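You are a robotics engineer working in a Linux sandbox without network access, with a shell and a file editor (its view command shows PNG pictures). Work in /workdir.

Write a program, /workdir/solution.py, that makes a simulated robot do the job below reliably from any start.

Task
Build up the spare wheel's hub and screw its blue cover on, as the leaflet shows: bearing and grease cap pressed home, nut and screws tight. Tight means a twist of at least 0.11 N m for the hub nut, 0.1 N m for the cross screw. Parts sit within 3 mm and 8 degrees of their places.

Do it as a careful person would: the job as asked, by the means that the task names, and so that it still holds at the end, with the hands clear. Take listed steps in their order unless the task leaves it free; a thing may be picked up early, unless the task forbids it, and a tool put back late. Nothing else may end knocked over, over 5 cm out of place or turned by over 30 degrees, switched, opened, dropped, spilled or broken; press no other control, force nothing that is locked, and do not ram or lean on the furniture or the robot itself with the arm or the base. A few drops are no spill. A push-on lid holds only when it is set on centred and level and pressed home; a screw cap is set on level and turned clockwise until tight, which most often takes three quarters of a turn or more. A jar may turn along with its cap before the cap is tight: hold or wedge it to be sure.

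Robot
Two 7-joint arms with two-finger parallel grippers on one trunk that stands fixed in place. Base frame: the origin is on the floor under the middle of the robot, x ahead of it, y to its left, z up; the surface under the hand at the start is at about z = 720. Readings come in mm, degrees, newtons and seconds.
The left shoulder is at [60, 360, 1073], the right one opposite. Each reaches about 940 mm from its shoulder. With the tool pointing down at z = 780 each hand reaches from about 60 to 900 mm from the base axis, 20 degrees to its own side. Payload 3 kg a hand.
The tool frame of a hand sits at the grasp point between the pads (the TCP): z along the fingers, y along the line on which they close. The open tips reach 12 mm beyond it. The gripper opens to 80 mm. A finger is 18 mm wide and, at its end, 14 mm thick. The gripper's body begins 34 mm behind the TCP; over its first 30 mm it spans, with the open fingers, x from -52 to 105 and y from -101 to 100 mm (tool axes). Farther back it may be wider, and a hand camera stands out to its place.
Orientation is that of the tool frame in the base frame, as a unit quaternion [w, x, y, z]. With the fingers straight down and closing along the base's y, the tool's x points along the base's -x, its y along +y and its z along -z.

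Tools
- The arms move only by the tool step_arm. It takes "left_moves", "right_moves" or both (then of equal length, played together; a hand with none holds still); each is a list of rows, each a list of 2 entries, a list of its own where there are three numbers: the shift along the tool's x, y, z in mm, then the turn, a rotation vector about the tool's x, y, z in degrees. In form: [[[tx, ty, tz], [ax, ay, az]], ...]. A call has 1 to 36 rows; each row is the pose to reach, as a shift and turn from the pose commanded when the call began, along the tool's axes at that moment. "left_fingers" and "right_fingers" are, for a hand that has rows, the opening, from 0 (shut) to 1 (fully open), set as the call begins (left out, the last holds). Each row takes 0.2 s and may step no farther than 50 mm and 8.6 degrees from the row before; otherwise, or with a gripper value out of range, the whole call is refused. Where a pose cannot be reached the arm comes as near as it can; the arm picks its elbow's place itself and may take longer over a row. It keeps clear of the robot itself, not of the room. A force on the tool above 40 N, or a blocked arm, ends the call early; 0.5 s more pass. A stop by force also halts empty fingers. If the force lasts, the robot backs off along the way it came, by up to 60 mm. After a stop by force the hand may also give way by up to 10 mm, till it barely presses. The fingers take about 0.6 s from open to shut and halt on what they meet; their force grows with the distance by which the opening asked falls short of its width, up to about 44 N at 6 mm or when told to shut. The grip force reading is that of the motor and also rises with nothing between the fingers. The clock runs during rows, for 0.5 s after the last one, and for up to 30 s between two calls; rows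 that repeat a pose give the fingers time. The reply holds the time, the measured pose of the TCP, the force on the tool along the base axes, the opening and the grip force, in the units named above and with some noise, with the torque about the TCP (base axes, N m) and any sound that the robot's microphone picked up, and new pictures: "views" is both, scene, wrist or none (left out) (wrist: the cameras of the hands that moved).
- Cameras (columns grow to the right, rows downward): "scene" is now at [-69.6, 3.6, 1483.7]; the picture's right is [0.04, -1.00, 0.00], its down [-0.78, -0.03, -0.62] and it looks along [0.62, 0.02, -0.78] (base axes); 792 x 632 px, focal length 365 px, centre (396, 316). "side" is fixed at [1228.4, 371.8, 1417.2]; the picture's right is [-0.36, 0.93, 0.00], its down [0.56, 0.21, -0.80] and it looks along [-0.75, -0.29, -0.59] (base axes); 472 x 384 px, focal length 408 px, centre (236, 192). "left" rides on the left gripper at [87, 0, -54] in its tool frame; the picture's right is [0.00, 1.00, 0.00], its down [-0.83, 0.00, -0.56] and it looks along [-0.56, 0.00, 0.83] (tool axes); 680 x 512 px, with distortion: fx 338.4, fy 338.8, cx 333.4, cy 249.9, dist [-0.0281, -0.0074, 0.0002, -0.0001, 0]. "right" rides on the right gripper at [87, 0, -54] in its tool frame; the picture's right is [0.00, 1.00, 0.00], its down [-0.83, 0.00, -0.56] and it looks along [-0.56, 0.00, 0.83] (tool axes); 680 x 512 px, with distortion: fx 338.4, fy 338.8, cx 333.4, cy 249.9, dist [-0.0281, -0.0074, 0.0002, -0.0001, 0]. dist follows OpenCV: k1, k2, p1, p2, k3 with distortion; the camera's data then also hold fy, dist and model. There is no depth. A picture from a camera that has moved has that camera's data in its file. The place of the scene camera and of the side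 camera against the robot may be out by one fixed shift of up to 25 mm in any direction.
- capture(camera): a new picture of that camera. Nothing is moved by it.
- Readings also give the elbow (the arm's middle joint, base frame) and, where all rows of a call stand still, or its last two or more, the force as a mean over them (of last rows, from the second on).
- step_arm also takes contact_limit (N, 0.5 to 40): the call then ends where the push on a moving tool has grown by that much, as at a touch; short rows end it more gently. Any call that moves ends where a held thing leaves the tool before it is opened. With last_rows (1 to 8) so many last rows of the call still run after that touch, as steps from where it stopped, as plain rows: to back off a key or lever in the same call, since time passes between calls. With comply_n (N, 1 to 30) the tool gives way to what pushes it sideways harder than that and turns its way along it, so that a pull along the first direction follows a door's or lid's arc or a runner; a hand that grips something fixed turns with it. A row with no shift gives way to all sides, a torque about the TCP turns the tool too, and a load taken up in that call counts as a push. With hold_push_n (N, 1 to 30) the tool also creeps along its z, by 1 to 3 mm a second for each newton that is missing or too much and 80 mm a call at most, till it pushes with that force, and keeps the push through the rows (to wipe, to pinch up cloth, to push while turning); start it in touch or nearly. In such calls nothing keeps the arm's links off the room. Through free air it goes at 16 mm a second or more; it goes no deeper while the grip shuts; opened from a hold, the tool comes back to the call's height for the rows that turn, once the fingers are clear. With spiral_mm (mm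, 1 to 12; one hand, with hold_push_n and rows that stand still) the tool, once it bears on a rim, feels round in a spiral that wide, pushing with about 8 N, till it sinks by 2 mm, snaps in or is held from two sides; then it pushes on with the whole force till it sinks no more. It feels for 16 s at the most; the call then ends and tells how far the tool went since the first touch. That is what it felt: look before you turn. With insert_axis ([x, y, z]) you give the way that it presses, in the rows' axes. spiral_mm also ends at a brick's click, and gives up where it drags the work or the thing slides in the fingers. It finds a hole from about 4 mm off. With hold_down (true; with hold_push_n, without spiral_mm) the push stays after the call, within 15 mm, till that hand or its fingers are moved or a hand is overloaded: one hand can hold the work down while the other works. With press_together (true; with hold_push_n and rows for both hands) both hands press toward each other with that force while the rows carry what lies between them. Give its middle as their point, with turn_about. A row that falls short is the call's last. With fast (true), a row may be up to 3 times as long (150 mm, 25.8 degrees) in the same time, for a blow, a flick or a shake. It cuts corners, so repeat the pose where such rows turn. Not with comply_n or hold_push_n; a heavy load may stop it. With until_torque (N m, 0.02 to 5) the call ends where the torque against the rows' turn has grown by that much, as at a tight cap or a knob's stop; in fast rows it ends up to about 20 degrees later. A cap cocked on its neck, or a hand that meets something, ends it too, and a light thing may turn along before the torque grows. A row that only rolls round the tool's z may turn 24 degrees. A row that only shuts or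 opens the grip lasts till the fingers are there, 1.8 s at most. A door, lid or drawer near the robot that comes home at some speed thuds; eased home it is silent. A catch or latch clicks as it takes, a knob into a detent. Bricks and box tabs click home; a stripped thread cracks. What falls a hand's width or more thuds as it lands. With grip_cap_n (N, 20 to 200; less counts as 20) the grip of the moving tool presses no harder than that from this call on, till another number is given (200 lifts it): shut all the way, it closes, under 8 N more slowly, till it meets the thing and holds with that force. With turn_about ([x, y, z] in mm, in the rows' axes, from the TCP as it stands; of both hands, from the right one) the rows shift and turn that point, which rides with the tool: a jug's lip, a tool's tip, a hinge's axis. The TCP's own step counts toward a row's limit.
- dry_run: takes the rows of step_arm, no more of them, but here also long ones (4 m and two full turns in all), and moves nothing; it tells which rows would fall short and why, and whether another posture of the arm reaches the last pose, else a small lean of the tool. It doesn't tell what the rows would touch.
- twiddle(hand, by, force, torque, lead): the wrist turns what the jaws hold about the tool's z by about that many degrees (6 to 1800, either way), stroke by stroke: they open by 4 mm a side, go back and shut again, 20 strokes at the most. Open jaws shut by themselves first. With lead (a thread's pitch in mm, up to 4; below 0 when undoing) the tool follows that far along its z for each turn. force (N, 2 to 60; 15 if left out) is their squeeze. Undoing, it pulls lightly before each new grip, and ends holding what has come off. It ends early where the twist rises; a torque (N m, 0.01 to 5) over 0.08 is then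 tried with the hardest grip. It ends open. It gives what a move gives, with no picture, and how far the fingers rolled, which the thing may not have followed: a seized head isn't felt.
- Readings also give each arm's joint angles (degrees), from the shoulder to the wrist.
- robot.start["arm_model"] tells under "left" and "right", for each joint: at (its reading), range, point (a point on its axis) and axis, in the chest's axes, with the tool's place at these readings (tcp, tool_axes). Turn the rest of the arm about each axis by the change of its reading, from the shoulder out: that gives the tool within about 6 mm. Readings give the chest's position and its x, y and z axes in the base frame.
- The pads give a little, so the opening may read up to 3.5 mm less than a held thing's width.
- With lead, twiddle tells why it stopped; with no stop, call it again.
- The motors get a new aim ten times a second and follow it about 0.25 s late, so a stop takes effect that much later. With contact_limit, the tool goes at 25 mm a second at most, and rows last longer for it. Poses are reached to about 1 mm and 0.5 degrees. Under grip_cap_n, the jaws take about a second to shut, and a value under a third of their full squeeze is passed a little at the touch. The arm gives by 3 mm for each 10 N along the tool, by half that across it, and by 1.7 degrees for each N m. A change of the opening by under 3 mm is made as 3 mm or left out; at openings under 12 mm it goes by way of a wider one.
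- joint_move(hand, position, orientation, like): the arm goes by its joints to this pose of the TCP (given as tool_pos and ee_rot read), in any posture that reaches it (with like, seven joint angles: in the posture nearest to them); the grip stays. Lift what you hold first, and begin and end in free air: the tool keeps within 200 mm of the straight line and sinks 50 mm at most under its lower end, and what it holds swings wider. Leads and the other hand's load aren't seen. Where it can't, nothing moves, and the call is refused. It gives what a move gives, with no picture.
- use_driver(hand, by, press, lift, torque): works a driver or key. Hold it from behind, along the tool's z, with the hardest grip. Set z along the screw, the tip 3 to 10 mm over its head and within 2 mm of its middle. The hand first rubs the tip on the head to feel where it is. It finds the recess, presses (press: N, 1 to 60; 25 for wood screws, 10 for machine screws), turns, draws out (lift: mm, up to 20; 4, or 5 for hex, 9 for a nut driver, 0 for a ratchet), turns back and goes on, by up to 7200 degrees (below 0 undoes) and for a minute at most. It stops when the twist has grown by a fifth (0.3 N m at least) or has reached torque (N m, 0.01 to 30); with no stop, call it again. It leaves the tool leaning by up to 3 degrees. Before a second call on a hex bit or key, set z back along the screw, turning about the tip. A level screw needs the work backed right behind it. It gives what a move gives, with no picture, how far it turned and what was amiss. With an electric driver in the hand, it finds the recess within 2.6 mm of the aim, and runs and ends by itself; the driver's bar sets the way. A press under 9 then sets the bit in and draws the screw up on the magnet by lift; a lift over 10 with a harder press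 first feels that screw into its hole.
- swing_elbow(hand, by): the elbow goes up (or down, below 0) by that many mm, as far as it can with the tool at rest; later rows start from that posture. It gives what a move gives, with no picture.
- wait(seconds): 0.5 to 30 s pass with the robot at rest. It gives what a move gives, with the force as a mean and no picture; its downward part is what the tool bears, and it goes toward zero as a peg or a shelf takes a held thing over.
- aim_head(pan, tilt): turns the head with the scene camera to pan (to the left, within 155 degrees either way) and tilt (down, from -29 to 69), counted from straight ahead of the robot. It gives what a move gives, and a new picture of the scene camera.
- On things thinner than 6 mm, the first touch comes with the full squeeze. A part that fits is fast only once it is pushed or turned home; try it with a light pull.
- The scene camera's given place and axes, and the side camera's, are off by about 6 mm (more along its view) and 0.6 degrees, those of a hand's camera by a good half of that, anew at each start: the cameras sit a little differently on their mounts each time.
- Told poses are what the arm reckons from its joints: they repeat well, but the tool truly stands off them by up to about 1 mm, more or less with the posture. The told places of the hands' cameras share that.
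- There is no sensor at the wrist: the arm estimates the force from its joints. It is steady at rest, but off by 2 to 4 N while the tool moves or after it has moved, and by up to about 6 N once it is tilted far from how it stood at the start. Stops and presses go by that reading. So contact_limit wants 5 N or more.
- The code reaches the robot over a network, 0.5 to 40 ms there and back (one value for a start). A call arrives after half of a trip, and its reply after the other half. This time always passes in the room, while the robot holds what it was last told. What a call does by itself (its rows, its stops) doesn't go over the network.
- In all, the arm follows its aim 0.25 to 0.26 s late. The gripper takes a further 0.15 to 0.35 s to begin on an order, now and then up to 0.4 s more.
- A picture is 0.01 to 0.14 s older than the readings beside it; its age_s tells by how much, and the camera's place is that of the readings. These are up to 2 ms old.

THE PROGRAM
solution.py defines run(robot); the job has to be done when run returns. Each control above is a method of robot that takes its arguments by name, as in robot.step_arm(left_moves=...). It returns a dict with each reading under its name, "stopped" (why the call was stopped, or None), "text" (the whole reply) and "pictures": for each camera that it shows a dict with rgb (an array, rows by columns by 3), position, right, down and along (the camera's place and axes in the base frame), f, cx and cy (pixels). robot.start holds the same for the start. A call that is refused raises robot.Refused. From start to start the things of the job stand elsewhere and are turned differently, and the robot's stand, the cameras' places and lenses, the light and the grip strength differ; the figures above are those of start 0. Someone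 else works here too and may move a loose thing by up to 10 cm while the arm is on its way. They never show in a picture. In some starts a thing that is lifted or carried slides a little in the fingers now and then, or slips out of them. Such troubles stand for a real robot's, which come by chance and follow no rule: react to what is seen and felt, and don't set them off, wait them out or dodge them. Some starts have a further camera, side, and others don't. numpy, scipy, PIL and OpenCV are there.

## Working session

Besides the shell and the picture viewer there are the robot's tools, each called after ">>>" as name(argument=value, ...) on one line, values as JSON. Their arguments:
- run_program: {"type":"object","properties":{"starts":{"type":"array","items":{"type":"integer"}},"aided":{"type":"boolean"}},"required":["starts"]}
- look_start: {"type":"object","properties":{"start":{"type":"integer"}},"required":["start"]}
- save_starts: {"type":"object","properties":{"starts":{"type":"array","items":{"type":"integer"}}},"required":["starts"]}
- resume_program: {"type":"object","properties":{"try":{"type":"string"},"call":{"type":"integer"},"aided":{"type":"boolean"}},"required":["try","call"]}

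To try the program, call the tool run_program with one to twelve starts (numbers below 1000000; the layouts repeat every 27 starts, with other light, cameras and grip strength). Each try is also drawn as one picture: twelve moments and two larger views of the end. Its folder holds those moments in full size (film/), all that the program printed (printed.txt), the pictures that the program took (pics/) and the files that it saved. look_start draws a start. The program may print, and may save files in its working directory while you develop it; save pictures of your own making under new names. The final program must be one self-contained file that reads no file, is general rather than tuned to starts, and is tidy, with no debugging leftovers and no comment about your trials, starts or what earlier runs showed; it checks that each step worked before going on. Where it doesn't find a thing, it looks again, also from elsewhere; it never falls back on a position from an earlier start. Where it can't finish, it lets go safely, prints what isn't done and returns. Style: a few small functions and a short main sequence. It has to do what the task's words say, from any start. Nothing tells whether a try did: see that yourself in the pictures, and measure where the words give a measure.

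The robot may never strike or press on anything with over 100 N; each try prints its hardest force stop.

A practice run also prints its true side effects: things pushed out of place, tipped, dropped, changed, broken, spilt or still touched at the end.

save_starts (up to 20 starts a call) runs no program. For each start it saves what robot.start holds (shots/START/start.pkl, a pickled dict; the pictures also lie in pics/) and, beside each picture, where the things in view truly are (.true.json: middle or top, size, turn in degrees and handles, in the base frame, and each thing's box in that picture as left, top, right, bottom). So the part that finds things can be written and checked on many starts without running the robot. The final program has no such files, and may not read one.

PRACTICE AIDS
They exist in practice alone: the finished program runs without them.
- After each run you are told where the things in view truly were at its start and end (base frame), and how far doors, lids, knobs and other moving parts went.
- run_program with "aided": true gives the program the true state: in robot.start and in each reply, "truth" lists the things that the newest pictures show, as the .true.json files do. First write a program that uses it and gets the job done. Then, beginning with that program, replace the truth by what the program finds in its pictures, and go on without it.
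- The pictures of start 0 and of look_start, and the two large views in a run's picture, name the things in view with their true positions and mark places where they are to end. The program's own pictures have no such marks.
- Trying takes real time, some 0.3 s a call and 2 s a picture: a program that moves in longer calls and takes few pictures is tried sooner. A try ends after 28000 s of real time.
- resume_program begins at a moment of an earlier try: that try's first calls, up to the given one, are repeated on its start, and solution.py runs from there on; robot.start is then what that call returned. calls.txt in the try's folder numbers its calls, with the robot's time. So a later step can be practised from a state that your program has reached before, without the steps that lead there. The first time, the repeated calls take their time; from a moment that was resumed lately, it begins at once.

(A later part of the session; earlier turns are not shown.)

```bash
cd /workdir; cat src/a_geometry.py src/b_site.py src/c_arm.py
```

```text
"""Builds up the spare wheel's hub and screws its blue cover on. Units: mm, degrees, N, N m."""
import copy
from heapq import heappop, heappush
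from itertools import chain, islice

import cv2
import numpy as np
from scipy.spatial.transform import Rotation as Rot

X, Y, Z = np.eye(3)
RANDOM = np.random.default_rng(0)


class GiveUp(Exception):
    """A step cannot be finished."""


class Retry(Exception):
    """A step went wrong in a way that a fresh look and another go may mend."""


# ---------------------------------------------------------------- geometry

def dot(u, v):
    return np.einsum('...i,...i->...', u, v)


def norm(v):
    return np.sqrt(dot(v, v))


def unit(v):
    return v / (norm(v)[..., None] + 1e-12)


def apply(R, v):
    return np.einsum('...ij,...j->...i', R, v)


def turn(axis, degrees):
    """Rotation matrices about a unit axis."""
    a = np.radians(degrees)[..., None, None]
    K = np.cross(np.eye(3), axis)
    return np.eye(3) + np.sin(a) * K + (1 - np.cos(a)) * (K @ K)


def angle(u, v):
    return np.degrees(np.arccos(np.clip(dot(unit(u), unit(v)), -1, 1)))


def angle_about(axis, u, v):
    """The turn about axis that takes u toward v."""
    return np.degrees(np.arctan2(dot(axis, np.cross(u, v)), dot(u, v) - dot(u, axis) * dot(v, axis)))


def angle_for(axis, u, v, product, branch):
    """The turn of u about axis that gives it this dot product with v (nan if there is none)."""
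    reach = norm(np.cross(axis, u)) * norm(np.cross(axis, v))
    cosine = (product - dot(u, axis) * dot(v, axis)) / (reach + 1e-12)
    return angle_about(axis, u, v) + branch * np.degrees(np.arccos(np.where(np.abs(cosine) <= 1, cosine, np.nan)))


def facing(yaw=0., pitch=0., roll=0.):
    """Tool axes. At zero the fingers point down with the camera behind them; pitch lowers the camera."""
    return turn(Z, yaw) @ np.diag([-1., 1., -1.]) @ turn(Y, -pitch) @ turn(X, roll)


def frame(x, z):
    """Tool axes with this z, and with x as near to the given one as can be."""
    y = unit(np.cross(z, x))
    return np.c_[np.cross(y, z), y, z]


def across(axis):
    """Two unit vectors square to an axis and to each other."""
    u = unit(np.cross(Y if abs(axis[1]) < .9 else X, axis))
    return u, np.cross(axis, u)


def grid(xs, ys, zs):
    return np.stack(np.meshgrid(xs, ys, zs, indexing='ij'), -1).reshape(-1, 3).astype(float)


def cylinder_distance(points, centre, axis, radius, half):
    along = (points - centre) @ axis
    side = np.sqrt(np.maximum(dot(points - centre, points - centre) - along ** 2, 0)) - radius
    end = np.abs(along) - half
    return np.hypot(np.maximum(side, 0), np.maximum(end, 0)) + np.minimum(np.maximum(side, end), 0)


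def box_distance(points, low, high):
    out = np.maximum(np.asarray(low) - points, points - high)
    return norm(np.maximum(out, 0)) + np.minimum(np.maximum.reduce(list(np.moveaxis(out, -1, 0))), 0)


class Chain:
    """Kinematics of one arm."""

    def __init__(self, model, chest, chest_axes):
        self.at = np.array(model['at'])
        self.low, self.high = np.array(model['range']).T
        self.points = chest + np.array(model['point']) @ chest_axes
        self.axes = unit(np.array(model['axis']) @ chest_axes)
        self.tcp = chest + np.array(model['tcp']) @ chest_axes
        self.tool = Rot.from_matrix((np.array(model['tool_axes']) @ chest_axes).T).as_matrix()

    def forward(self, q):
        """For rows of joint angles: the TCP, the tool's axes, and each joint's point and axis."""
        R, shift, points, axes = np.tile(np.eye(3), (len(q), 1, 1)), np.zeros(3), [], []
        for point, axis, change in zip(self.points, self.axes, (q - self.at).T):
            points.append(R @ point + shift)
            axes.append(R @ axis)
            R = R @ turn(axis, change)
            shift = points[-1] - R @ point
        return R @ self.tcp + shift, R @ self.tool, points, axes

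    def inverse(self, p, R):
        """Rows of joint angles that reach a pose, one for each sampled angle of the last joint and each branch."""
        a, (shoulder, elbow, wrist, flange) = self.axes, self.points[[0, 3, 5, 6]]
        last, wrist_branch, shoulder_branch = grid(np.arange(self.low[6], self.high[6], 1.5), (1, -1), (1, -1)).T
        d = np.zeros((7, len(last)))
        d[6] = last - self.at[6]
        hand = R @ self.tool.T
        link = hand @ turn(a[6], -d[6])
        back = shoulder - (p + hand @ (flange - self.tcp) + link @ (wrist - flange))
        upper, lower = shoulder - elbow, wrist - elbow
        product = (upper @ upper + lower @ lower - dot(back, back)) / 2
        d[3] = angle_for(a[3], lower, upper, product, -np.sign(angle_about(a[3], lower, upper)))
        seen, wanted = apply(link.swapaxes(1, 2), back), turn(a[3], -d[3]) @ upper - lower
        d[5] = angle_for(a[5], seen, a[4], wanted @ a[4], wrist_branch)
        d[4] = angle_about(a[4], apply(turn(a[5], d[5]), seen), wanted)
        arm = link @ turn(a[5], -d[5]) @ turn(a[4], -d[4]) @ turn(a[3], -d[3])
        d[1] = angle_for(a[1], a[2], a[0], arm @ a[2] @ a[0], shoulder_branch)
        d[0] = angle_about(a[0], turn(a[1], d[1]) @ a[2], arm @ a[2])
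        d[2] = angle_about(a[2], a[1], turn(a[1], -d[1]) @ turn(a[0], -d[0]) @ arm @ a[1])
        middle = (self.low + self.high) / 2
        q = (self.at + d.T - middle + 180) % 360 - 180 + middle
        return q[((q > self.low) & (q < self.high)).all(1)]


# ---------------------------------------------------------------- the fixture and the hand

TABLE = 720.
BOARD = TABLE + 12
DISC = BOARD + 46                     # the wheel's floor, round the hub
FLANGE = DISC + 45                    # the top of the cover's flange, once it is on
TERRACES = ((205., DISC + 48), (139., DISC + 31), (124., DISC), (76., DISC + 5))    # the wheel's top within each radius
BOARD_END, BOARD_SIDE, WALL = 230., 460., 485.
STANDS = [(-5., 274. + 47 * i) for i in range(4)]
POSTS = [(73.5 * sx, 73.5 * sy) for sx, sy in ((1, -1), (-1, 1), (1, 1), (-1, -1))]
PEG = (125., 280.)
CAMERA, SIGHT = np.array([87., 0, -54]), np.array([-.5627, 0, .8266])
TIP = 12.
LEAFLET_LEAN = 31.


def leaflet_foot(y, yaw):
    """The middle of the leaflet's lower edge, if it stands as near to the board as it can."""
    return np.stack([BOARD_END + 10 + 215 * np.abs(np.sin(np.radians(yaw))), y, TABLE + 0 * y], -1)


class Site:
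    """The wheel on its board and what stands round it. Its axes: x away from the robot, y toward the wall."""

    def __init__(self, centre, yaw=0.):
        self.origin, self.yaw, self.axes = centre - DISC * Z, yaw, turn(Z, yaw)
        self.leaflet = (0., 0., 330.)                 # its middle's y, its yaw and its half width
        self.parts, self.fitted, self.failures, self.wood, self.surveys = [], [], [], None, 0
        self.fittings = [Part(kind, self.at(*place, DISC)) for kind, place in
                         [(HUB, (0, 0)), (VALVE, (0, -105.5)), *((POST, post) for post in POSTS)]]
        self.unfitted = {kind: kind.count for kind in (BEARING, SPACER, SEAL, WASHER, NUT, CAP, BUSH, SCREW, DRIVER)}
        self.driver_home, self.dropped, self.turned = None, [], {}

    def missing(self):
        """How many loose parts of each kind are not in the list."""
        return {kind: max(count - sum(part.kind is kind for part in self.parts), 0)
                for kind, count in self.unfitted.items()}

    def at(self, x, y, z):
        return self.origin + self.axes @ [x, y, z]

    def local(self, p):
        return (p - self.origin) @ self.axes

    def ground(self, p):
        """The height of what lies under points."""
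        p = self.local(p)
        level, r = np.where((p[..., 0] < BOARD_END) & (p[..., 1] < BOARD_SIDE), BOARD, TABLE), norm(p[..., :2])
        for radius, height in TERRACES:
            level = np.where(r < radius, max(height, FLANGE) if self.fitted else height, level)
        return level

    def floor_distance(self, points):
        p = self.local(points)
        r, z = norm(p[..., :2]), p[..., 2]
        near = [z - TABLE, box_distance(p, (-300, -500, 0), (BOARD_END, BOARD_SIDE, BOARD))]
        near += [np.maximum(r - radius, z - height) for radius, height in TERRACES[2:]]
        return np.minimum.reduce(near)

    def distance(self, points):
        """How far points are from everything upright that stays where it is."""
        p = self.local(points)
        r, z = norm(p[..., :2]), p[..., 2]
        tyre = box_distance(np.stack([r, z], -1), (143, 0), (197, DISC + 28)) - 20
        rim = np.minimum(*(box_distance(np.stack([r, z], -1), (inner, 0), (150, DISC + top))
                           for inner, top in ((124, 38), (133, 46))))
        y, yaw, half = self.leaflet
        sheet = (p - leaflet_foot(y, yaw)) @ turn(Z, yaw) @ turn(Y, LEAFLET_LEAN)
        near = [WALL - p[..., 1], tyre, rim, box_distance(sheet, (-5, -half, 0), (150, half, 320))]
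        near += [cylinder_distance(p, np.array([x, y, BOARD]), Z, 9, 8) for x, y in STANDS]
        near += [part.distance(points) for part in self.fitted]
        near.append(cylinder_distance(p, np.array([*PEG, BOARD]), Z, 8, 10))
        return np.min(near, axis=0)


FINGER = np.r_[grid(np.linspace(-9, 9, 5), np.linspace(0, 14, 4), (TIP, 6, -1, -9)),
               grid((-10.5, 0, 10.5), (3, 24), (-20, -30))]
BODY = np.r_[grid((-22, 22), np.linspace(-101, 101, 15), (-34,)), grid((0,), np.linspace(-101, 101, 15), (-34,)),
             grid((-32, 32), (-101, -50, 50, 101), (-70, -100)), grid((0,), (-112, 112), (-105,)),
             grid((-52, -38), (-12, 0, 12), (-45, -75)), grid((-66,), (-66, 66), (-115, -150)),
             grid((45, 62, 80, 96), (-15, 0, 15), (-49,)), grid((109,), (-15, 0, 15), (-69,))]


def hand_points(p, R, opening):
    """For tool poses and openings, single or in rows: points on the fingers and on the hand's body."""
    spread = np.r_[0 * FINGER + Y, 0 * FINGER - Y, 0 * BODY] * np.asarray(opening)[..., None, None] / 2
    return p[..., None, :] + (np.r_[FINGER, FINGER * [1, -1, 1], BODY] + spread) @ R.swapaxes(-1, -2)


# ---------------------------------------------------------------- moving an arm

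class Arm:
    """One arm. Every move is reckoned from the pose that was last measured."""

    def __init__(self, robot, side):
        self.robot, self.side, self.site, self.mount = robot, side, None, np.zeros(6)
        start = robot.start
        self.chain = Chain(start['arm_model'][side], np.array(start['chest position']), np.array(start['chest axes']))
        self.other, self.held, self.lost, self.snapped = None, None, None, False
        self.trail = []
        self.read(start)

    def read(self, reply):
        def value(name):
            return np.array(reply[f'{self.side}_{name}'], float)
        self.reply, self.stopped = reply, reply.get('stopped')
        self.p, self.R = value('tool_pos'), Rot.from_quat(np.roll(value('ee_rot'), -1)).as_matrix()
        self.q, self.force, self.moment = value('joint angles'), value('force'), value('moment')
        self.opening = float(value('opening'))
        self.snapped |= 'snap' in reply.get('text', '')
        if self.held and (self.opening < self.held.least or 'left the tool' in str(self.stopped)):
            self.held, self.lost = None, self.held.carried(self.p, self.R)
            raise Retry('a part slipped out')

    def rows(self, rows, opening=None, **options):
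        if opening is not None:
            options[self.side + '_fingers'] = float(np.clip(opening / 80, 0, 1))
        self.read(self.robot.step_arm(**{self.side + '_moves': np.array(rows, float).tolist()}, **options))

    def hold(self, rows=1, **options):
        self.rows(np.zeros((rows, 2, 3)), **options)

    def move(self, p, R=None, step=45., **options):
        """A straight move. Tells whether it ran to its end."""
        R = self.R if R is None else R
        change = np.array([(p - self.p) @ self.R, Rot.from_matrix(self.R.T @ R).as_rotvec(degrees=True)])
        count = int(np.ceil(max(norm(change[0]) / step, norm(change[1]) / 8.4, 1)))
        self.rows([change * (i + 1) / count for i in range(min(count, 36))], **options)
        if count > 36 and not self.stopped:
            return self.move(p, R, step, **options)
        return not self.stopped

    def follow(self, poses, **options):
        """Goes through poses that lie close together. Tells whether it got to the last."""
        self.rows([[(p - self.p) @ self.R, Rot.from_matrix(self.R.T @ R).as_rotvec(degrees=True)] for p, R in poses],
                  **options)
        return not self.stopped

    def miss(self, p, R, lever):
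        """How far the tool is from a pose, with a wrong turn counted at this distance."""
        return norm(p - self.p) + lever * Rot.from_matrix(self.R.T @ R).magnitude()

    def settle(self, p, R, within=.45, lever=0.):
        """Creeps to a pose: the joints stick, so a move may end up to a millimetre off."""
        for _ in range(4):
            if self.miss(p, R, lever) > within:
                self.move(self.p + .8 * (p - self.p), R)

    def spin(self, degrees, **options):
        """Rolls the tool about its z as far as the wrist allows. Returns how far it went."""
        wrist = self.q[6]
        degrees = np.clip(degrees, wrist - self.chain.high[6] + 8, wrist - self.chain.low[6] - 8)
        count = int(abs(degrees) / 23.9) + 1
        self.rows([[np.zeros(3), Z * degrees * min(row / count, 1)] for row in range(1, count + 2)], **options)
        return wrist - self.q[6]

    def link_clearance(self, q):
        p, R, points, axes = self.chain.forward(q)
        outward = axes[5] * (1 if self.side == 'left' else -1)
        balls = [points[3] + 60 * axes[3], points[3] - 60 * axes[3], points[5] + 30 * outward,
                 points[5] - 88 * outward, (points[3] + points[5]) / 2, *(p - back * R[:, :, 2] for back in (150, 225))]
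        balls = np.array(balls)
        return np.minimum(self.site.distance(balls), self.site.floor_distance(balls)).min(0) - 57

    def postures(self, p, R):
        """Joint angles that reach a pose clear of the room, the best first, and what they cost."""
        q = self.chain.inverse(p, R)
        margin = np.minimum(q - self.chain.low, self.chain.high - q)
        q, margin = q[margin.min(1) > 4], margin[margin.min(1) > 4]
        if not len(q):
            return q, np.zeros(0)
        clear = self.link_clearance(q)
        shoulder, _, _, elbow, _, wrist, _ = self.chain.forward(q)[2]
        swing = angle_about(unit(wrist - shoulder), Z, elbow - shoulder)
        cost = ((np.maximum(25 - margin, 0) / 15) ** 2).sum(1) + (np.maximum(50 - clear, 0) / 25) ** 2
        cost += (swing / 30) ** 2 + (q[:, 2] / 45) ** 2 + (q[:, 4] / 80) ** 2 + 3 * np.clip(1 - q[:, 5] / 10, 0, 1)
        order = [i for i in np.argsort(cost) if clear[i] > 12 and abs(swing[i]) < 60 and abs(q[i, 2]) < 75]
        return q[order], cost[order]

    def effort(self, p, R):
        costs = self.postures(p, R)[1]
        return costs[0] if len(costs) else np.inf

    def clearance(self, q):
        """For rows of joint angles: how much room the arm, the hand and its load have."""
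        p, R, _, _ = self.chain.forward(q)
        hand = hand_points(p, R, self.opening)
        if self.held:
            hand = np.concatenate([hand, p[:, None] + self.held.load() @ R.swapaxes(1, 2)], 1)
        near = [self.site.distance(hand), self.site.floor_distance(hand) - 25]
        near += [part.distance(hand) for part in self.site.parts + self.site.fittings]
        return np.minimum(np.min(near, axis=(0, 2)), self.link_clearance(q))

    def way_is_free(self, first, last):
        """Whether the joints can go straight from one posture to another."""
        q = np.linspace(first, last, 24)
        p, near, rise = self.chain.forward(q)[0], self.clearance(q), 2.5 * np.arange(24) - 2
        needed = np.minimum(25, np.minimum(near[0] + rise, near[-1] + rise[::-1]))
        stray = norm(np.cross(p - p[0], unit(p[-1] - p[0]))).max()
        return (near >= needed).all() and stray < 160 and p[:, 2].min() > min(p[0, 2], p[-1, 2]) - 35

    def pose_at(self, q):
        return tuple(value[0] for value in self.chain.forward(q[None])[:2])

    def by_joints(self, q):
        """Tells whether the arm took up the posture."""
        (p, R), last = self.pose_at(q), self.q
        orientation = np.roll(Rot.from_matrix(R).as_quat(), 1).tolist()
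        try:
            self.read(self.robot.joint_move(hand=self.side, position=p.tolist(), orientation=orientation,
                                            like=q.tolist()))
        except self.robot.Refused:
            return False
        if self.stopped:
            raise Retry(f'the {self.side} arm was stopped on its way')
        self.trail = self.trail[-2:] + [last]
        return True

    def detours(self, goal, count):
        """Postures to pass through: recent ones, some high over the work, and some near both ends of the way."""
        yield from self.trail
        for y in (60, 260) if self.side == 'left' else (-260, -60):
            for yaw, z in grid((-140, -70, 0, 70, 140), (900, 1010, 1100), (0,))[:, :2]:
                yield from self.postures(self.site.at(40, y, z), facing(yaw))[0][:1]
        for q, other in ((self.q, goal), (goal, self.q)):
            p, R = self.pose_at(q)
            near = [(p + rise * Z - back * Y, R, q) for rise, back in ((40, 0), (90, 40), (170, 130))]
            for share in RANDOM.uniform(0, 1, count):
                lean = Rot.from_rotvec(RANDOM.normal(0, (15, 15, 40)) * share, degrees=True).as_matrix()
                shift = RANDOM.uniform((-80, -200, 0), (200, 40, 160)) * share + 15 * Z
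                near.append((p + shift, lean @ R, q + share * RANDOM.uniform() * (other - q)))
            for p, R, like in near:
                yield from sorted(self.postures(p, R)[0], key=lambda option: norm(option - like))[:1]

    def route(self, goals, barred, count):
        """The shortest free chain of postures to one of the goals, without the barred moves; None if there is none."""
        def free(first, last):
            return not any(norm(first - a) + norm(last - b) < 8 for a, b in barred) and self.way_is_free(first, last)
        if free(self.q, goals[0]):
            return goals[:1]
        stops = np.array([*self.detours(goals[0], count)])
        nodes, heap, reached = [*goals, self.q, *stops[self.clearance(stops) > 12]], [(0, [len(goals)])], set()
        heights = np.maximum(self.chain.forward(np.array(nodes))[0][:, 2] - 880, 0) * (self.held is not None)
        while heap:
            cost, path = heappop(heap)
            last = path[-1]
            if last in reached or len(path) > 1 and not free(nodes[path[-2]], nodes[last]):
                continue
            if last < len(goals):
                return [nodes[i] for i in path[1:]]
            reached.add(last)
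            for i in set(range(len(nodes))) - reached:
                length = np.abs(nodes[i] - nodes[last]).max()
                length += length ** 2 * len(barred) / 200 + (40 * i if i < len(goals) else 0)
                heappush(heap, (cost + 40 + length + heights[i] / 3, path + [i]))

    def travel(self, p, R, tries=3):
        """Goes through free air to a pose, in a good posture. Tells whether it got there."""
        if self.site.distance(hand_points(p, R, self.opening)).min() < 1:
            return False
        goals, barred, count = self.postures(p, R)[0][:31:6], [], 0
        while len(goals) and len(barred) < 10 * tries and count < 15 * tries:
            route = self.route(goals, barred, count)
            if route is None:
                count += 15
                continue
            refused = next((q for q in route if not self.by_joints(q)), None)
            if refused is None:
                return True
            barred.append((self.q, refused))
            count = max(count, 15 * (len(barred) > 2))
        return False

    def look(self):
        return View(self.robot.capture(camera=self.side)['pictures'][self.side], self.mount, self.opening)

    def look_at(self, target, distance, choices):
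        """A picture of a point, with the first of these tool orientations that can be reached; else None."""
        load = self.held.load() if self.held else np.zeros((1, 3))
        aim = np.array([25, 0, load[:, 2].max() + 45]) if self.held else CAMERA + SIGHT * distance
        for R in choices:
            p = target - R @ aim
            clear = [*room(self.site, p, R, self.opening, self.site.parts), self.site.distance(p + load @ R.T).min()]
            if min(clear) > 12 and self.travel(p, R, tries=2):
                view = self.look()
                view.target = target
                return view.without([self.held.carried(self.p, self.R)] if self.held else [])

    def go(self, p, R):
        if not self.travel(p, R):
            raise Retry(f'the {self.side} arm found no way')

    def feel(self, p, step=2., force=6.):
        """A slow move that ends at a touch. Tells whether there was one."""
        return not self.move(p, step=step, contact_limit=force)

    def grip(self, force=200):
        self.hold(3, opening=0, grip_cap_n=force)

    def release(self, opening):
        self.held = None
        self.hold(3, opening=opening)
```

```bash
cd /workdir; cat src/d_parts.py src/e_view.py src/f_wheel.py
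```

```text
# ---------------------------------------------------------------- the parts

class Kind:
    """A part's shape, as cylinders (radius, from, to) along its axis with the one to hold first, and its colour."""

    def __init__(self, name, colour, bodies, bore=0., bevel=.3, soft=False, count=1):
        self.name, self.colour, self.bodies, self.bore, self.count = name, colour, bodies, bore, count
        self.radius, self.half, self.bevel, self.two_sided = bodies[0][0], bodies[0][2], bevel, bore > 0
        self.soft, self.extent = soft, np.abs(bodies).max()


BEARING = Kind('bearing', 'red', [(16, -5, 5)], bore=6)
SPACER = Kind('spacer', 'grey', [(10, -5, 5)], bore=6.3)
SEAL = Kind('dust seal', 'orange', [(17, -3.5, 3.5)], bore=10.5, soft=True)
WASHER = Kind('washer', 'grey', [(12, -1, 1)], bore=6.3)
NUT = Kind('hub nut', 'gold', [(10.3, -5, 5)], bore=6)
CAP = Kind('grease cap', 'grey', [(25.3, -19.5, 19.2)], bevel=1.3)
BUSH = Kind('rubber bush', 'black', [(8, -5, 5)], bore=3.6, bevel=.6, soft=True, count=4)
SCREW = Kind('screw', 'steel', [(5.3, 7, 11), (2.7, -11, 7)], count=4)
DRIVER = Kind('screwdriver', 'gold', [(13.5, -11.5, 11.5), (16.8, 30, 85), (2.5, -112, -11.5)])
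COVER = Kind('cover', 'blue', [(23, 0, 30), (62, 0, 14), (82, 0, 10)])
HUB = Kind('hub', 'grey', [(24, 0, 45)])
POST = Kind('post', 'grey', [(13, 0, 34), (8, 34, 43)])
VALVE = Kind('valve', 'black', [(4.5, 0, 28)])
BLADE_TIP = -114.5                                  # along the screwdriver, from the middle of its yellow collar


class Part:
    """A part where it was seen. axis points to its top; level is its height if it sits on a peg, stand or seat."""

    def __init__(self, kind, centre, axis=Z, score=1., level=None):
        self.kind, self.centre, self.axis, self.score, self.level = kind, centre, axis, score, level
        self.doubts = 0
        if kind.two_sided and self.axis[2] < 0:
            self.axis = -self.axis

    @property
    def tilt(self):
        return angle(self.axis, Z)

    def distance(self, points):
        return np.min([cylinder_distance(points, self.centre + self.axis * (a + b) / 2, self.axis, r, (b - a) / 2)
                       for r, a, b in self.kind.bodies], axis=0)

    def skin(self):
        return self.centre + skin(self.kind, self.axis[None])[0]

    def depth(self, way=Z):
        """How far the part reaches from its centre against a direction."""
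        c = self.axis @ way
        return max(r * np.sqrt(max(1 - c * c, 0)) - min(a * c, b * c) for r, a, b in self.kind.bodies)


def spokes(axes, toward, count):
    """For rows of axes: count radial directions round each, the first as near to toward as can be."""
    u = unit(toward + [1e-4, 2e-4, 0] - axes * dot(toward, axes)[:, None])
    a = np.arange(count)[:, None] * 2 * np.pi / count
    return u[:, None] * np.cos(a) + np.cross(axes, u)[:, None] * np.sin(a)


def skin(kind, axes):
    """For rows of axes: points all over a part, from its centre."""
    rays, rings = spokes(axes, -Z, 12), []
    for r, a, b in kind.bodies:
        rings += [(r, h) for h in np.linspace(a, b, 2 + int((b - a) / 5))] + [(.55 * r, a), (.55 * r, b)]
    return np.concatenate([rays * r + axes[:, None] * h for r, h in rings], 1)


def outline(kind, centres, axes, eye):
    """For rows of poses: points on the edges that an eye sees of a part, and the pieces of edge they stand for."""
    rays, up = spokes(axes, eye - centres, 16), axes[:, None]
    near, along = (dot(eye - centres, axes) > 0)[:, None, None], np.roll(rays, -4, 1) * np.pi / 8
    front = [13, 14, 15, 0, 1, 2, 3]
    r, a, b = kind.bodies[0]
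    curves = [(rays * (r - kind.bevel) + up * np.where(near, b, a), along * r),
              (rays[:, front] * r + up * np.where(near, a, b), along[:, front] * r)]
    if kind.bore:
        curves.append((rays * kind.bore + up * np.where(near, b, a), along * kind.bore))
    for r, a, b in kind.bodies:
        count = max(3, int((b - a) / 9))
        heights = np.linspace(a, b, 2 * count + 1)[1::2].repeat(2)[:, None]
        curves.append((rays[:, [4, 12] * count] * r + up * heights, up.repeat(2 * count, 1) * (b - a) / count))
    if kind is SCREW:
        curves.append((rays[:, ::4] * r + up * a, along[:, ::4] * r * 2))
    points, pieces = (np.concatenate(column, 1) for column in zip(*curves))
    return points + centres[:, None], pieces


def surface(kind, centres, axes, eye):
    """For rows of poses: points that an eye sees inside a part, and points that it sees just beside it."""
    rays, up = spokes(axes, eye - centres, 16), axes[:, None]
    near = np.sign(dot(eye - centres, axes))[:, None, None]
    r, a, b = kind.bodies[0]
    ends = near * np.array([-1] * 4 + [0] + [1] * 7 + [0] + [-1] * 3)[:, None]
    inside, beside = ([rays * (r + grow) + up * ((a + b) / 2 + ends * ((b - a) / 2 + grow))] for grow in (-1.4, 1.4))
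    if kind is BEARING:
        inside = [rays * (r + kind.bore) / 2 + up * near * b]
    if kind is SCREW:
        r, a, b = kind.bodies[1]
        heights = np.linspace(a + 1, b - 1, 8)[:, None]
        inside = [inside[0][:, ::2]] + [rays[:, [4, 12] * 4] * r * share + up * heights for share in (0, .5)]
        beside = [rays[:, [4, 12] * 4] * (r + 2.2) + up * (heights - 1.5), up * (a - 2.5), up * (kind.half + 2.5),
                  rays[:, [4, 12]] * (kind.radius + 2) + up * (kind.half - 2)]
    return (np.concatenate(points, 1) + centres[:, None] for points in (inside, beside))


# ---------------------------------------------------------------- pictures

def sample(image, px):
    """Values of an image at pixels, which are complex numbers: column + i row."""
    flat = np.ascontiguousarray(px, np.complex64).reshape(-1)
    padded = np.resize(flat, (len(flat) // 1024 + 1, 1024))
    values = cv2.remap(image, padded.view(np.float32).reshape(-1, 1024, 2), None, cv2.INTER_LINEAR)
    return values.reshape(-1, *image.shape[2:])[:len(flat)].reshape(px.shape + image.shape[2:])


def blurred(image, sigma):
    return cv2.GaussianBlur(image, (0, 0), sigma)


class View:
    """A picture and the camera that took it. mount is the camera's error: a shift and a turn in its own axes."""

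    def __init__(self, picture, mount=np.zeros(6), opening=None):
        self.picture, self.maps, self.board = picture, {}, None
        self.log = blurred(np.log(picture['rgb'].astype(np.float32) + 12), .7)
        self.told = Rot.from_matrix(np.array([picture['right'], picture['down'], picture['along']])).as_matrix()
        self.free = np.ones(self.log.shape[:2], np.uint8)
        self.remount(mount)
        for side in (1, -1) if opening is not None else ():
            finger = (np.r_[FINGER, FINGER[-12:] - 18 * Z] + opening / 2 * Y) * [1, side, 1]
            self.hide(picture['position'] + (finger - CAMERA) @ np.c_[Y, np.cross(SIGHT, Y), SIGHT] @ self.told)

    def remount(self, mount):
        self.eye = self.picture['position'] + mount[:3] @ self.told
        self.axes = Rot.from_rotvec(mount[3:], degrees=True).as_matrix() @ self.told

    def project(self, points):
        q, camera = (points - self.eye) @ self.axes.T, self.picture
        u = (q[..., 0] + 1j * q[..., 1]) / np.maximum(q[..., 2], 1)
        r2, k = np.minimum(u.real ** 2 + u.imag ** 2, 3), camera.get('dist', (0, 0))
        u = u * (1 + r2 * (k[0] + r2 * k[1]))
        return u.real * camera['f'] + camera['cx'] + 1j * (u.imag * camera.get('fy', camera['f']) + camera['cy'])

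    def hide(self, points, margin=7):
        px = self.project(points)
        hull = cv2.convexHull(np.c_[px.real, px.imag].clip(-3000, 3000).astype(np.int32))
        cv2.fillConvexPoly(self.free, hull, 0)
        cv2.polylines(self.free, [hull], True, 0, 2 * margin)

    def without(self, parts):
        view = copy.copy(self)
        view.free = self.free.copy()
        for part in parts:
            view.hide(part.skin(), 2)
        return view

    def blueness(self):
        """The same view, with edges only where blue ends."""
        view = copy.copy(self)
        view.maps, view.log = {}, .6 * (self.log[..., 2:] - self.log[..., :1]).repeat(3, 2)
        return view

    def shows(self, points):
        return sample(self.free, self.project(points))

    def lookup(self, key, make, px):
        """Values at pixels of a map that runs from about -1 to 1. It is made when first needed, and kept in bytes."""
        if key not in self.maps:
            self.maps[key] = (make() * 100 + 128.5).clip(0, 255).astype(np.uint8)
        return (sample(self.maps[key], px) - np.float32(128)) / 100

    def edge_field(self, blur):
        """At each pixel, the doubled direction across the edge there, of length 1 for a clear edge."""
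        gx, gy = (cv2.Sobel(self.log, -1, *order, scale=1 / 8) for order in ((1, 0), (0, 1)))
        xx, xy, yy = (cv2.transform(product, np.ones((1, 3))) for product in (gx * gx, gx * gy, gy * gy))
        field = np.dstack([xx - yy, 2 * xy]) / (xx + yy + .07 ** 2)[..., None]
        if self.board is not None:
            field *= 1 - np.minimum(blurred(np.abs(cv2.Laplacian(self.board, cv2.CV_32F)), 2) * 3, 1)[..., None]
        return blurred(field, blur)

    def agreement(self, px, tangents, blur):
        """From -1 to 1: how well the picture's edges run along these tangents."""
        field, double = self.lookup(blur, lambda: self.edge_field(blur), px), tangents * tangents
        return -(field[..., 0] * double.real + field[..., 1] * double.imag) / (np.abs(double) + 1e-9) * sample(self.free, px)

    def nearest_edges(self, points, tangents, reach):
        """For points on a curve: the nearest edge across it, the normal there, and a weight."""
        px = self.project(points)
        along = self.project(points + .1 * tangents) - px
        along /= np.abs(along) + 1e-12
        steps = np.arange(-reach - 1, reach + 1.01, .5)
        line = px[:, None] + 1j * along[:, None] * steps
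        profile = sum(sample(self.log, line + along[:, None] * shift) for shift in (-1.2, 0, 1.2)) / 3
        slope, steps = norm(profile[:, 2:] - profile[:, :-2]), steps[2:-2]
        before, here, after = slope[:, :-2], slope[:, 1:-1], slope[:, 2:]
        peak = (here >= before) & (here >= after)
        best = np.arange(len(px)), (np.sqrt(here) * peak * np.exp(-.5 * (steps / reach) ** 2)).argmax(1)
        a, b, c = before[best], here[best], after[best]
        shift = steps[best[1]] + .25 * np.clip((a - c) / (a - 2 * b + c - 1e-9), -2, 2)
        inside = sample(self.free, line).min(1) > .99
        return px + 1j * along * shift, 1j * along, np.clip(b / .15, 0, 1) * peak[best] * inside


def circle(centre, radius, count, axis=Z):
    """Points on a circle and its tangents there."""
    u, v = across(axis)
    a = np.arange(count)[:, None] * 2 * np.pi / count
    return centre + radius * (u * np.cos(a) + v * np.sin(a)), v * np.cos(a) - u * np.sin(a)


def segment(first, last, count):
    return np.linspace(first, last, count), np.tile(unit(last - first), (count, 1))


def joined(curves):
    return tuple(np.concatenate(column) for column in zip(*curves))


def fit(views, model, start, spread, reaches):
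    """Lays the curves model(x, view) on the pictures' edges. Returns x and the share of them that found one."""
    x, spread = np.array(start, float), np.array(spread, float)
    for reach in reaches:
        edges, normals, weights = joined([view.nearest_edges(*model(x, view), reach) for view in views])

        def misses(y):
            px = np.concatenate([view.project(model(y, view)[0]) for view in views])
            return ((px - edges) * normals.conj()).real
        miss = misses(x)
        slopes = np.stack([(misses(x + d) - miss) / 1e-3 for d in np.eye(len(x)) * 1e-3], 1)
        change = np.zeros(len(x))
        for _ in range(6):
            w = weights / (1 + ((miss + slopes @ change) / (.2 * reach)) ** 2)
            change = np.linalg.solve(slopes.T @ (slopes * w[:, None]) + np.diag(spread ** -2),
                                     -slopes.T @ (w * miss) - (x - start) / spread ** 2)
        x = x + change
    shown = sum(view.shows(model(x, view)[0]).sum() for view in views)
    return x, ((np.abs(misses(x)) < .8) & (weights > .3)).sum() / (shown + 10)


def best_shift(view, curves, shifts, blur):
    """The shift that lays the curves best on the picture's edges, and how well."""
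    points, tangents = curves
    px = view.project(points + shifts[:, None])
    scores = view.agreement(px, view.project(points + tangents + shifts[:, None]) - px, blur).mean(1)
    return shifts[scores.argmax()], scores.max()


# ---------------------------------------------------------------- finding the wheel

RINGS = ((75.8, 0.), (123.8, 31.), (138.9, 44.7))     # radius and height of the wheel's sharp circles


def wheel_rings(centre, count=90):
    return joined([circle(centre + height * Z, radius, count) for radius, height in RINGS])


def find_wheel(view):
    """The middle of the wheel's floor in one picture, and how well it matches."""
    rings = wheel_rings(np.zeros(3), 24)
    centre, _ = best_shift(view, rings, grid(np.arange(300, 760, 4), np.arange(-120, 360, 4), (DISC,)), 1.5)
    return best_shift(view, wheel_rings(np.zeros(3)), centre + grid(*[np.arange(-6, 7)] * 2, (-4, 0, 4)), 1)


def wheel_model(x, view):
    """x: the camera's mount, the middle of the wheel's floor and its turn."""
    view.remount(x[:6])
    holes = [circle(x[6:9] + turn(Z, x[9]) @ [*post, 31.3], 2.9, 12) for post in POSTS]
    return joined([wheel_rings(x[6:9])] + holes)


def calibrate(views, centre):
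    """The camera's mount, the wheel's middle and turn from pictures of the bare wheel, and how well they fit."""
    x = np.r_[np.zeros(6), centre, 0]
    spread = np.array([3, 3, 4, .4, .4, .4, 5, 5, .1, .05])
    x, _ = fit(views, lambda y, view: tuple(part[:90] for part in wheel_model(y, view)), x, spread, (12, 12, 8))
    return fit(views, wheel_model, x, spread, (5, 4, 3, 2, 2))


def learn_site(arm, centre):
    """Looks at the bare wheel from four sides, to learn where it stands and how the hand's camera sits."""
    side = 1 if arm.side == 'left' else -1
    for attempt in range(3):
        arm.site, views = Site(centre), []
        for distance, yaw, pitch in ((270, 0, -25), (200, 30, -10), (200, -70, -15), (200, -140, 0)):
            choices = [facing(side * (yaw + 12 * attempt + change), pitch) for change in (0, 25, -25)]
            view = arm.look_at(centre + 12 * Z, distance, choices)
            if view and not views:
                centre[:2] = find_wheel(view)[0][:2]
            views += [view] if view else []
        if len(views) > 2:
            x, share = calibrate(views, centre)
            if share > .6:
                arm.mount, arm.site = x[:6], Site(x[6:9], x[9])
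                return
    raise GiveUp('the wheel could not be measured')


def find_leaflet(view):
    """The y and the yaw of the leaflet, seen from the wheel: it is lighter than what lies round it."""
    behind, y, yaw = grid((0, 15, 30), np.arange(-170., 120, 4), np.arange(-14., 15, 2)).T
    feet = find_wheel(view)[0] - DISC * Z + leaflet_foot(y, yaw) + behind[:, None] * X
    axes = turn(Z, yaw) @ turn(Y, LEAFLET_LEAN)

    def light(grow):
        corners = np.array([(0, -215 - grow, 60), (0, -215 - grow, 309 + grow)])
        corners = np.r_[corners, corners[::-1] * [1, -1, 1]]
        rim = np.concatenate([np.linspace(a, b, 16) for a, b in zip(corners, corners[1:])])
        return sample(view.log.mean(2), view.project(feet[:, None] + rim @ axes.swapaxes(1, 2)))
    contrast = np.clip(light(-6) - light(6), -.2, .6).mean(1)
    best = contrast.argmax()
    return y[best], yaw[best], 225. if contrast[best] > .2 else 330.
```

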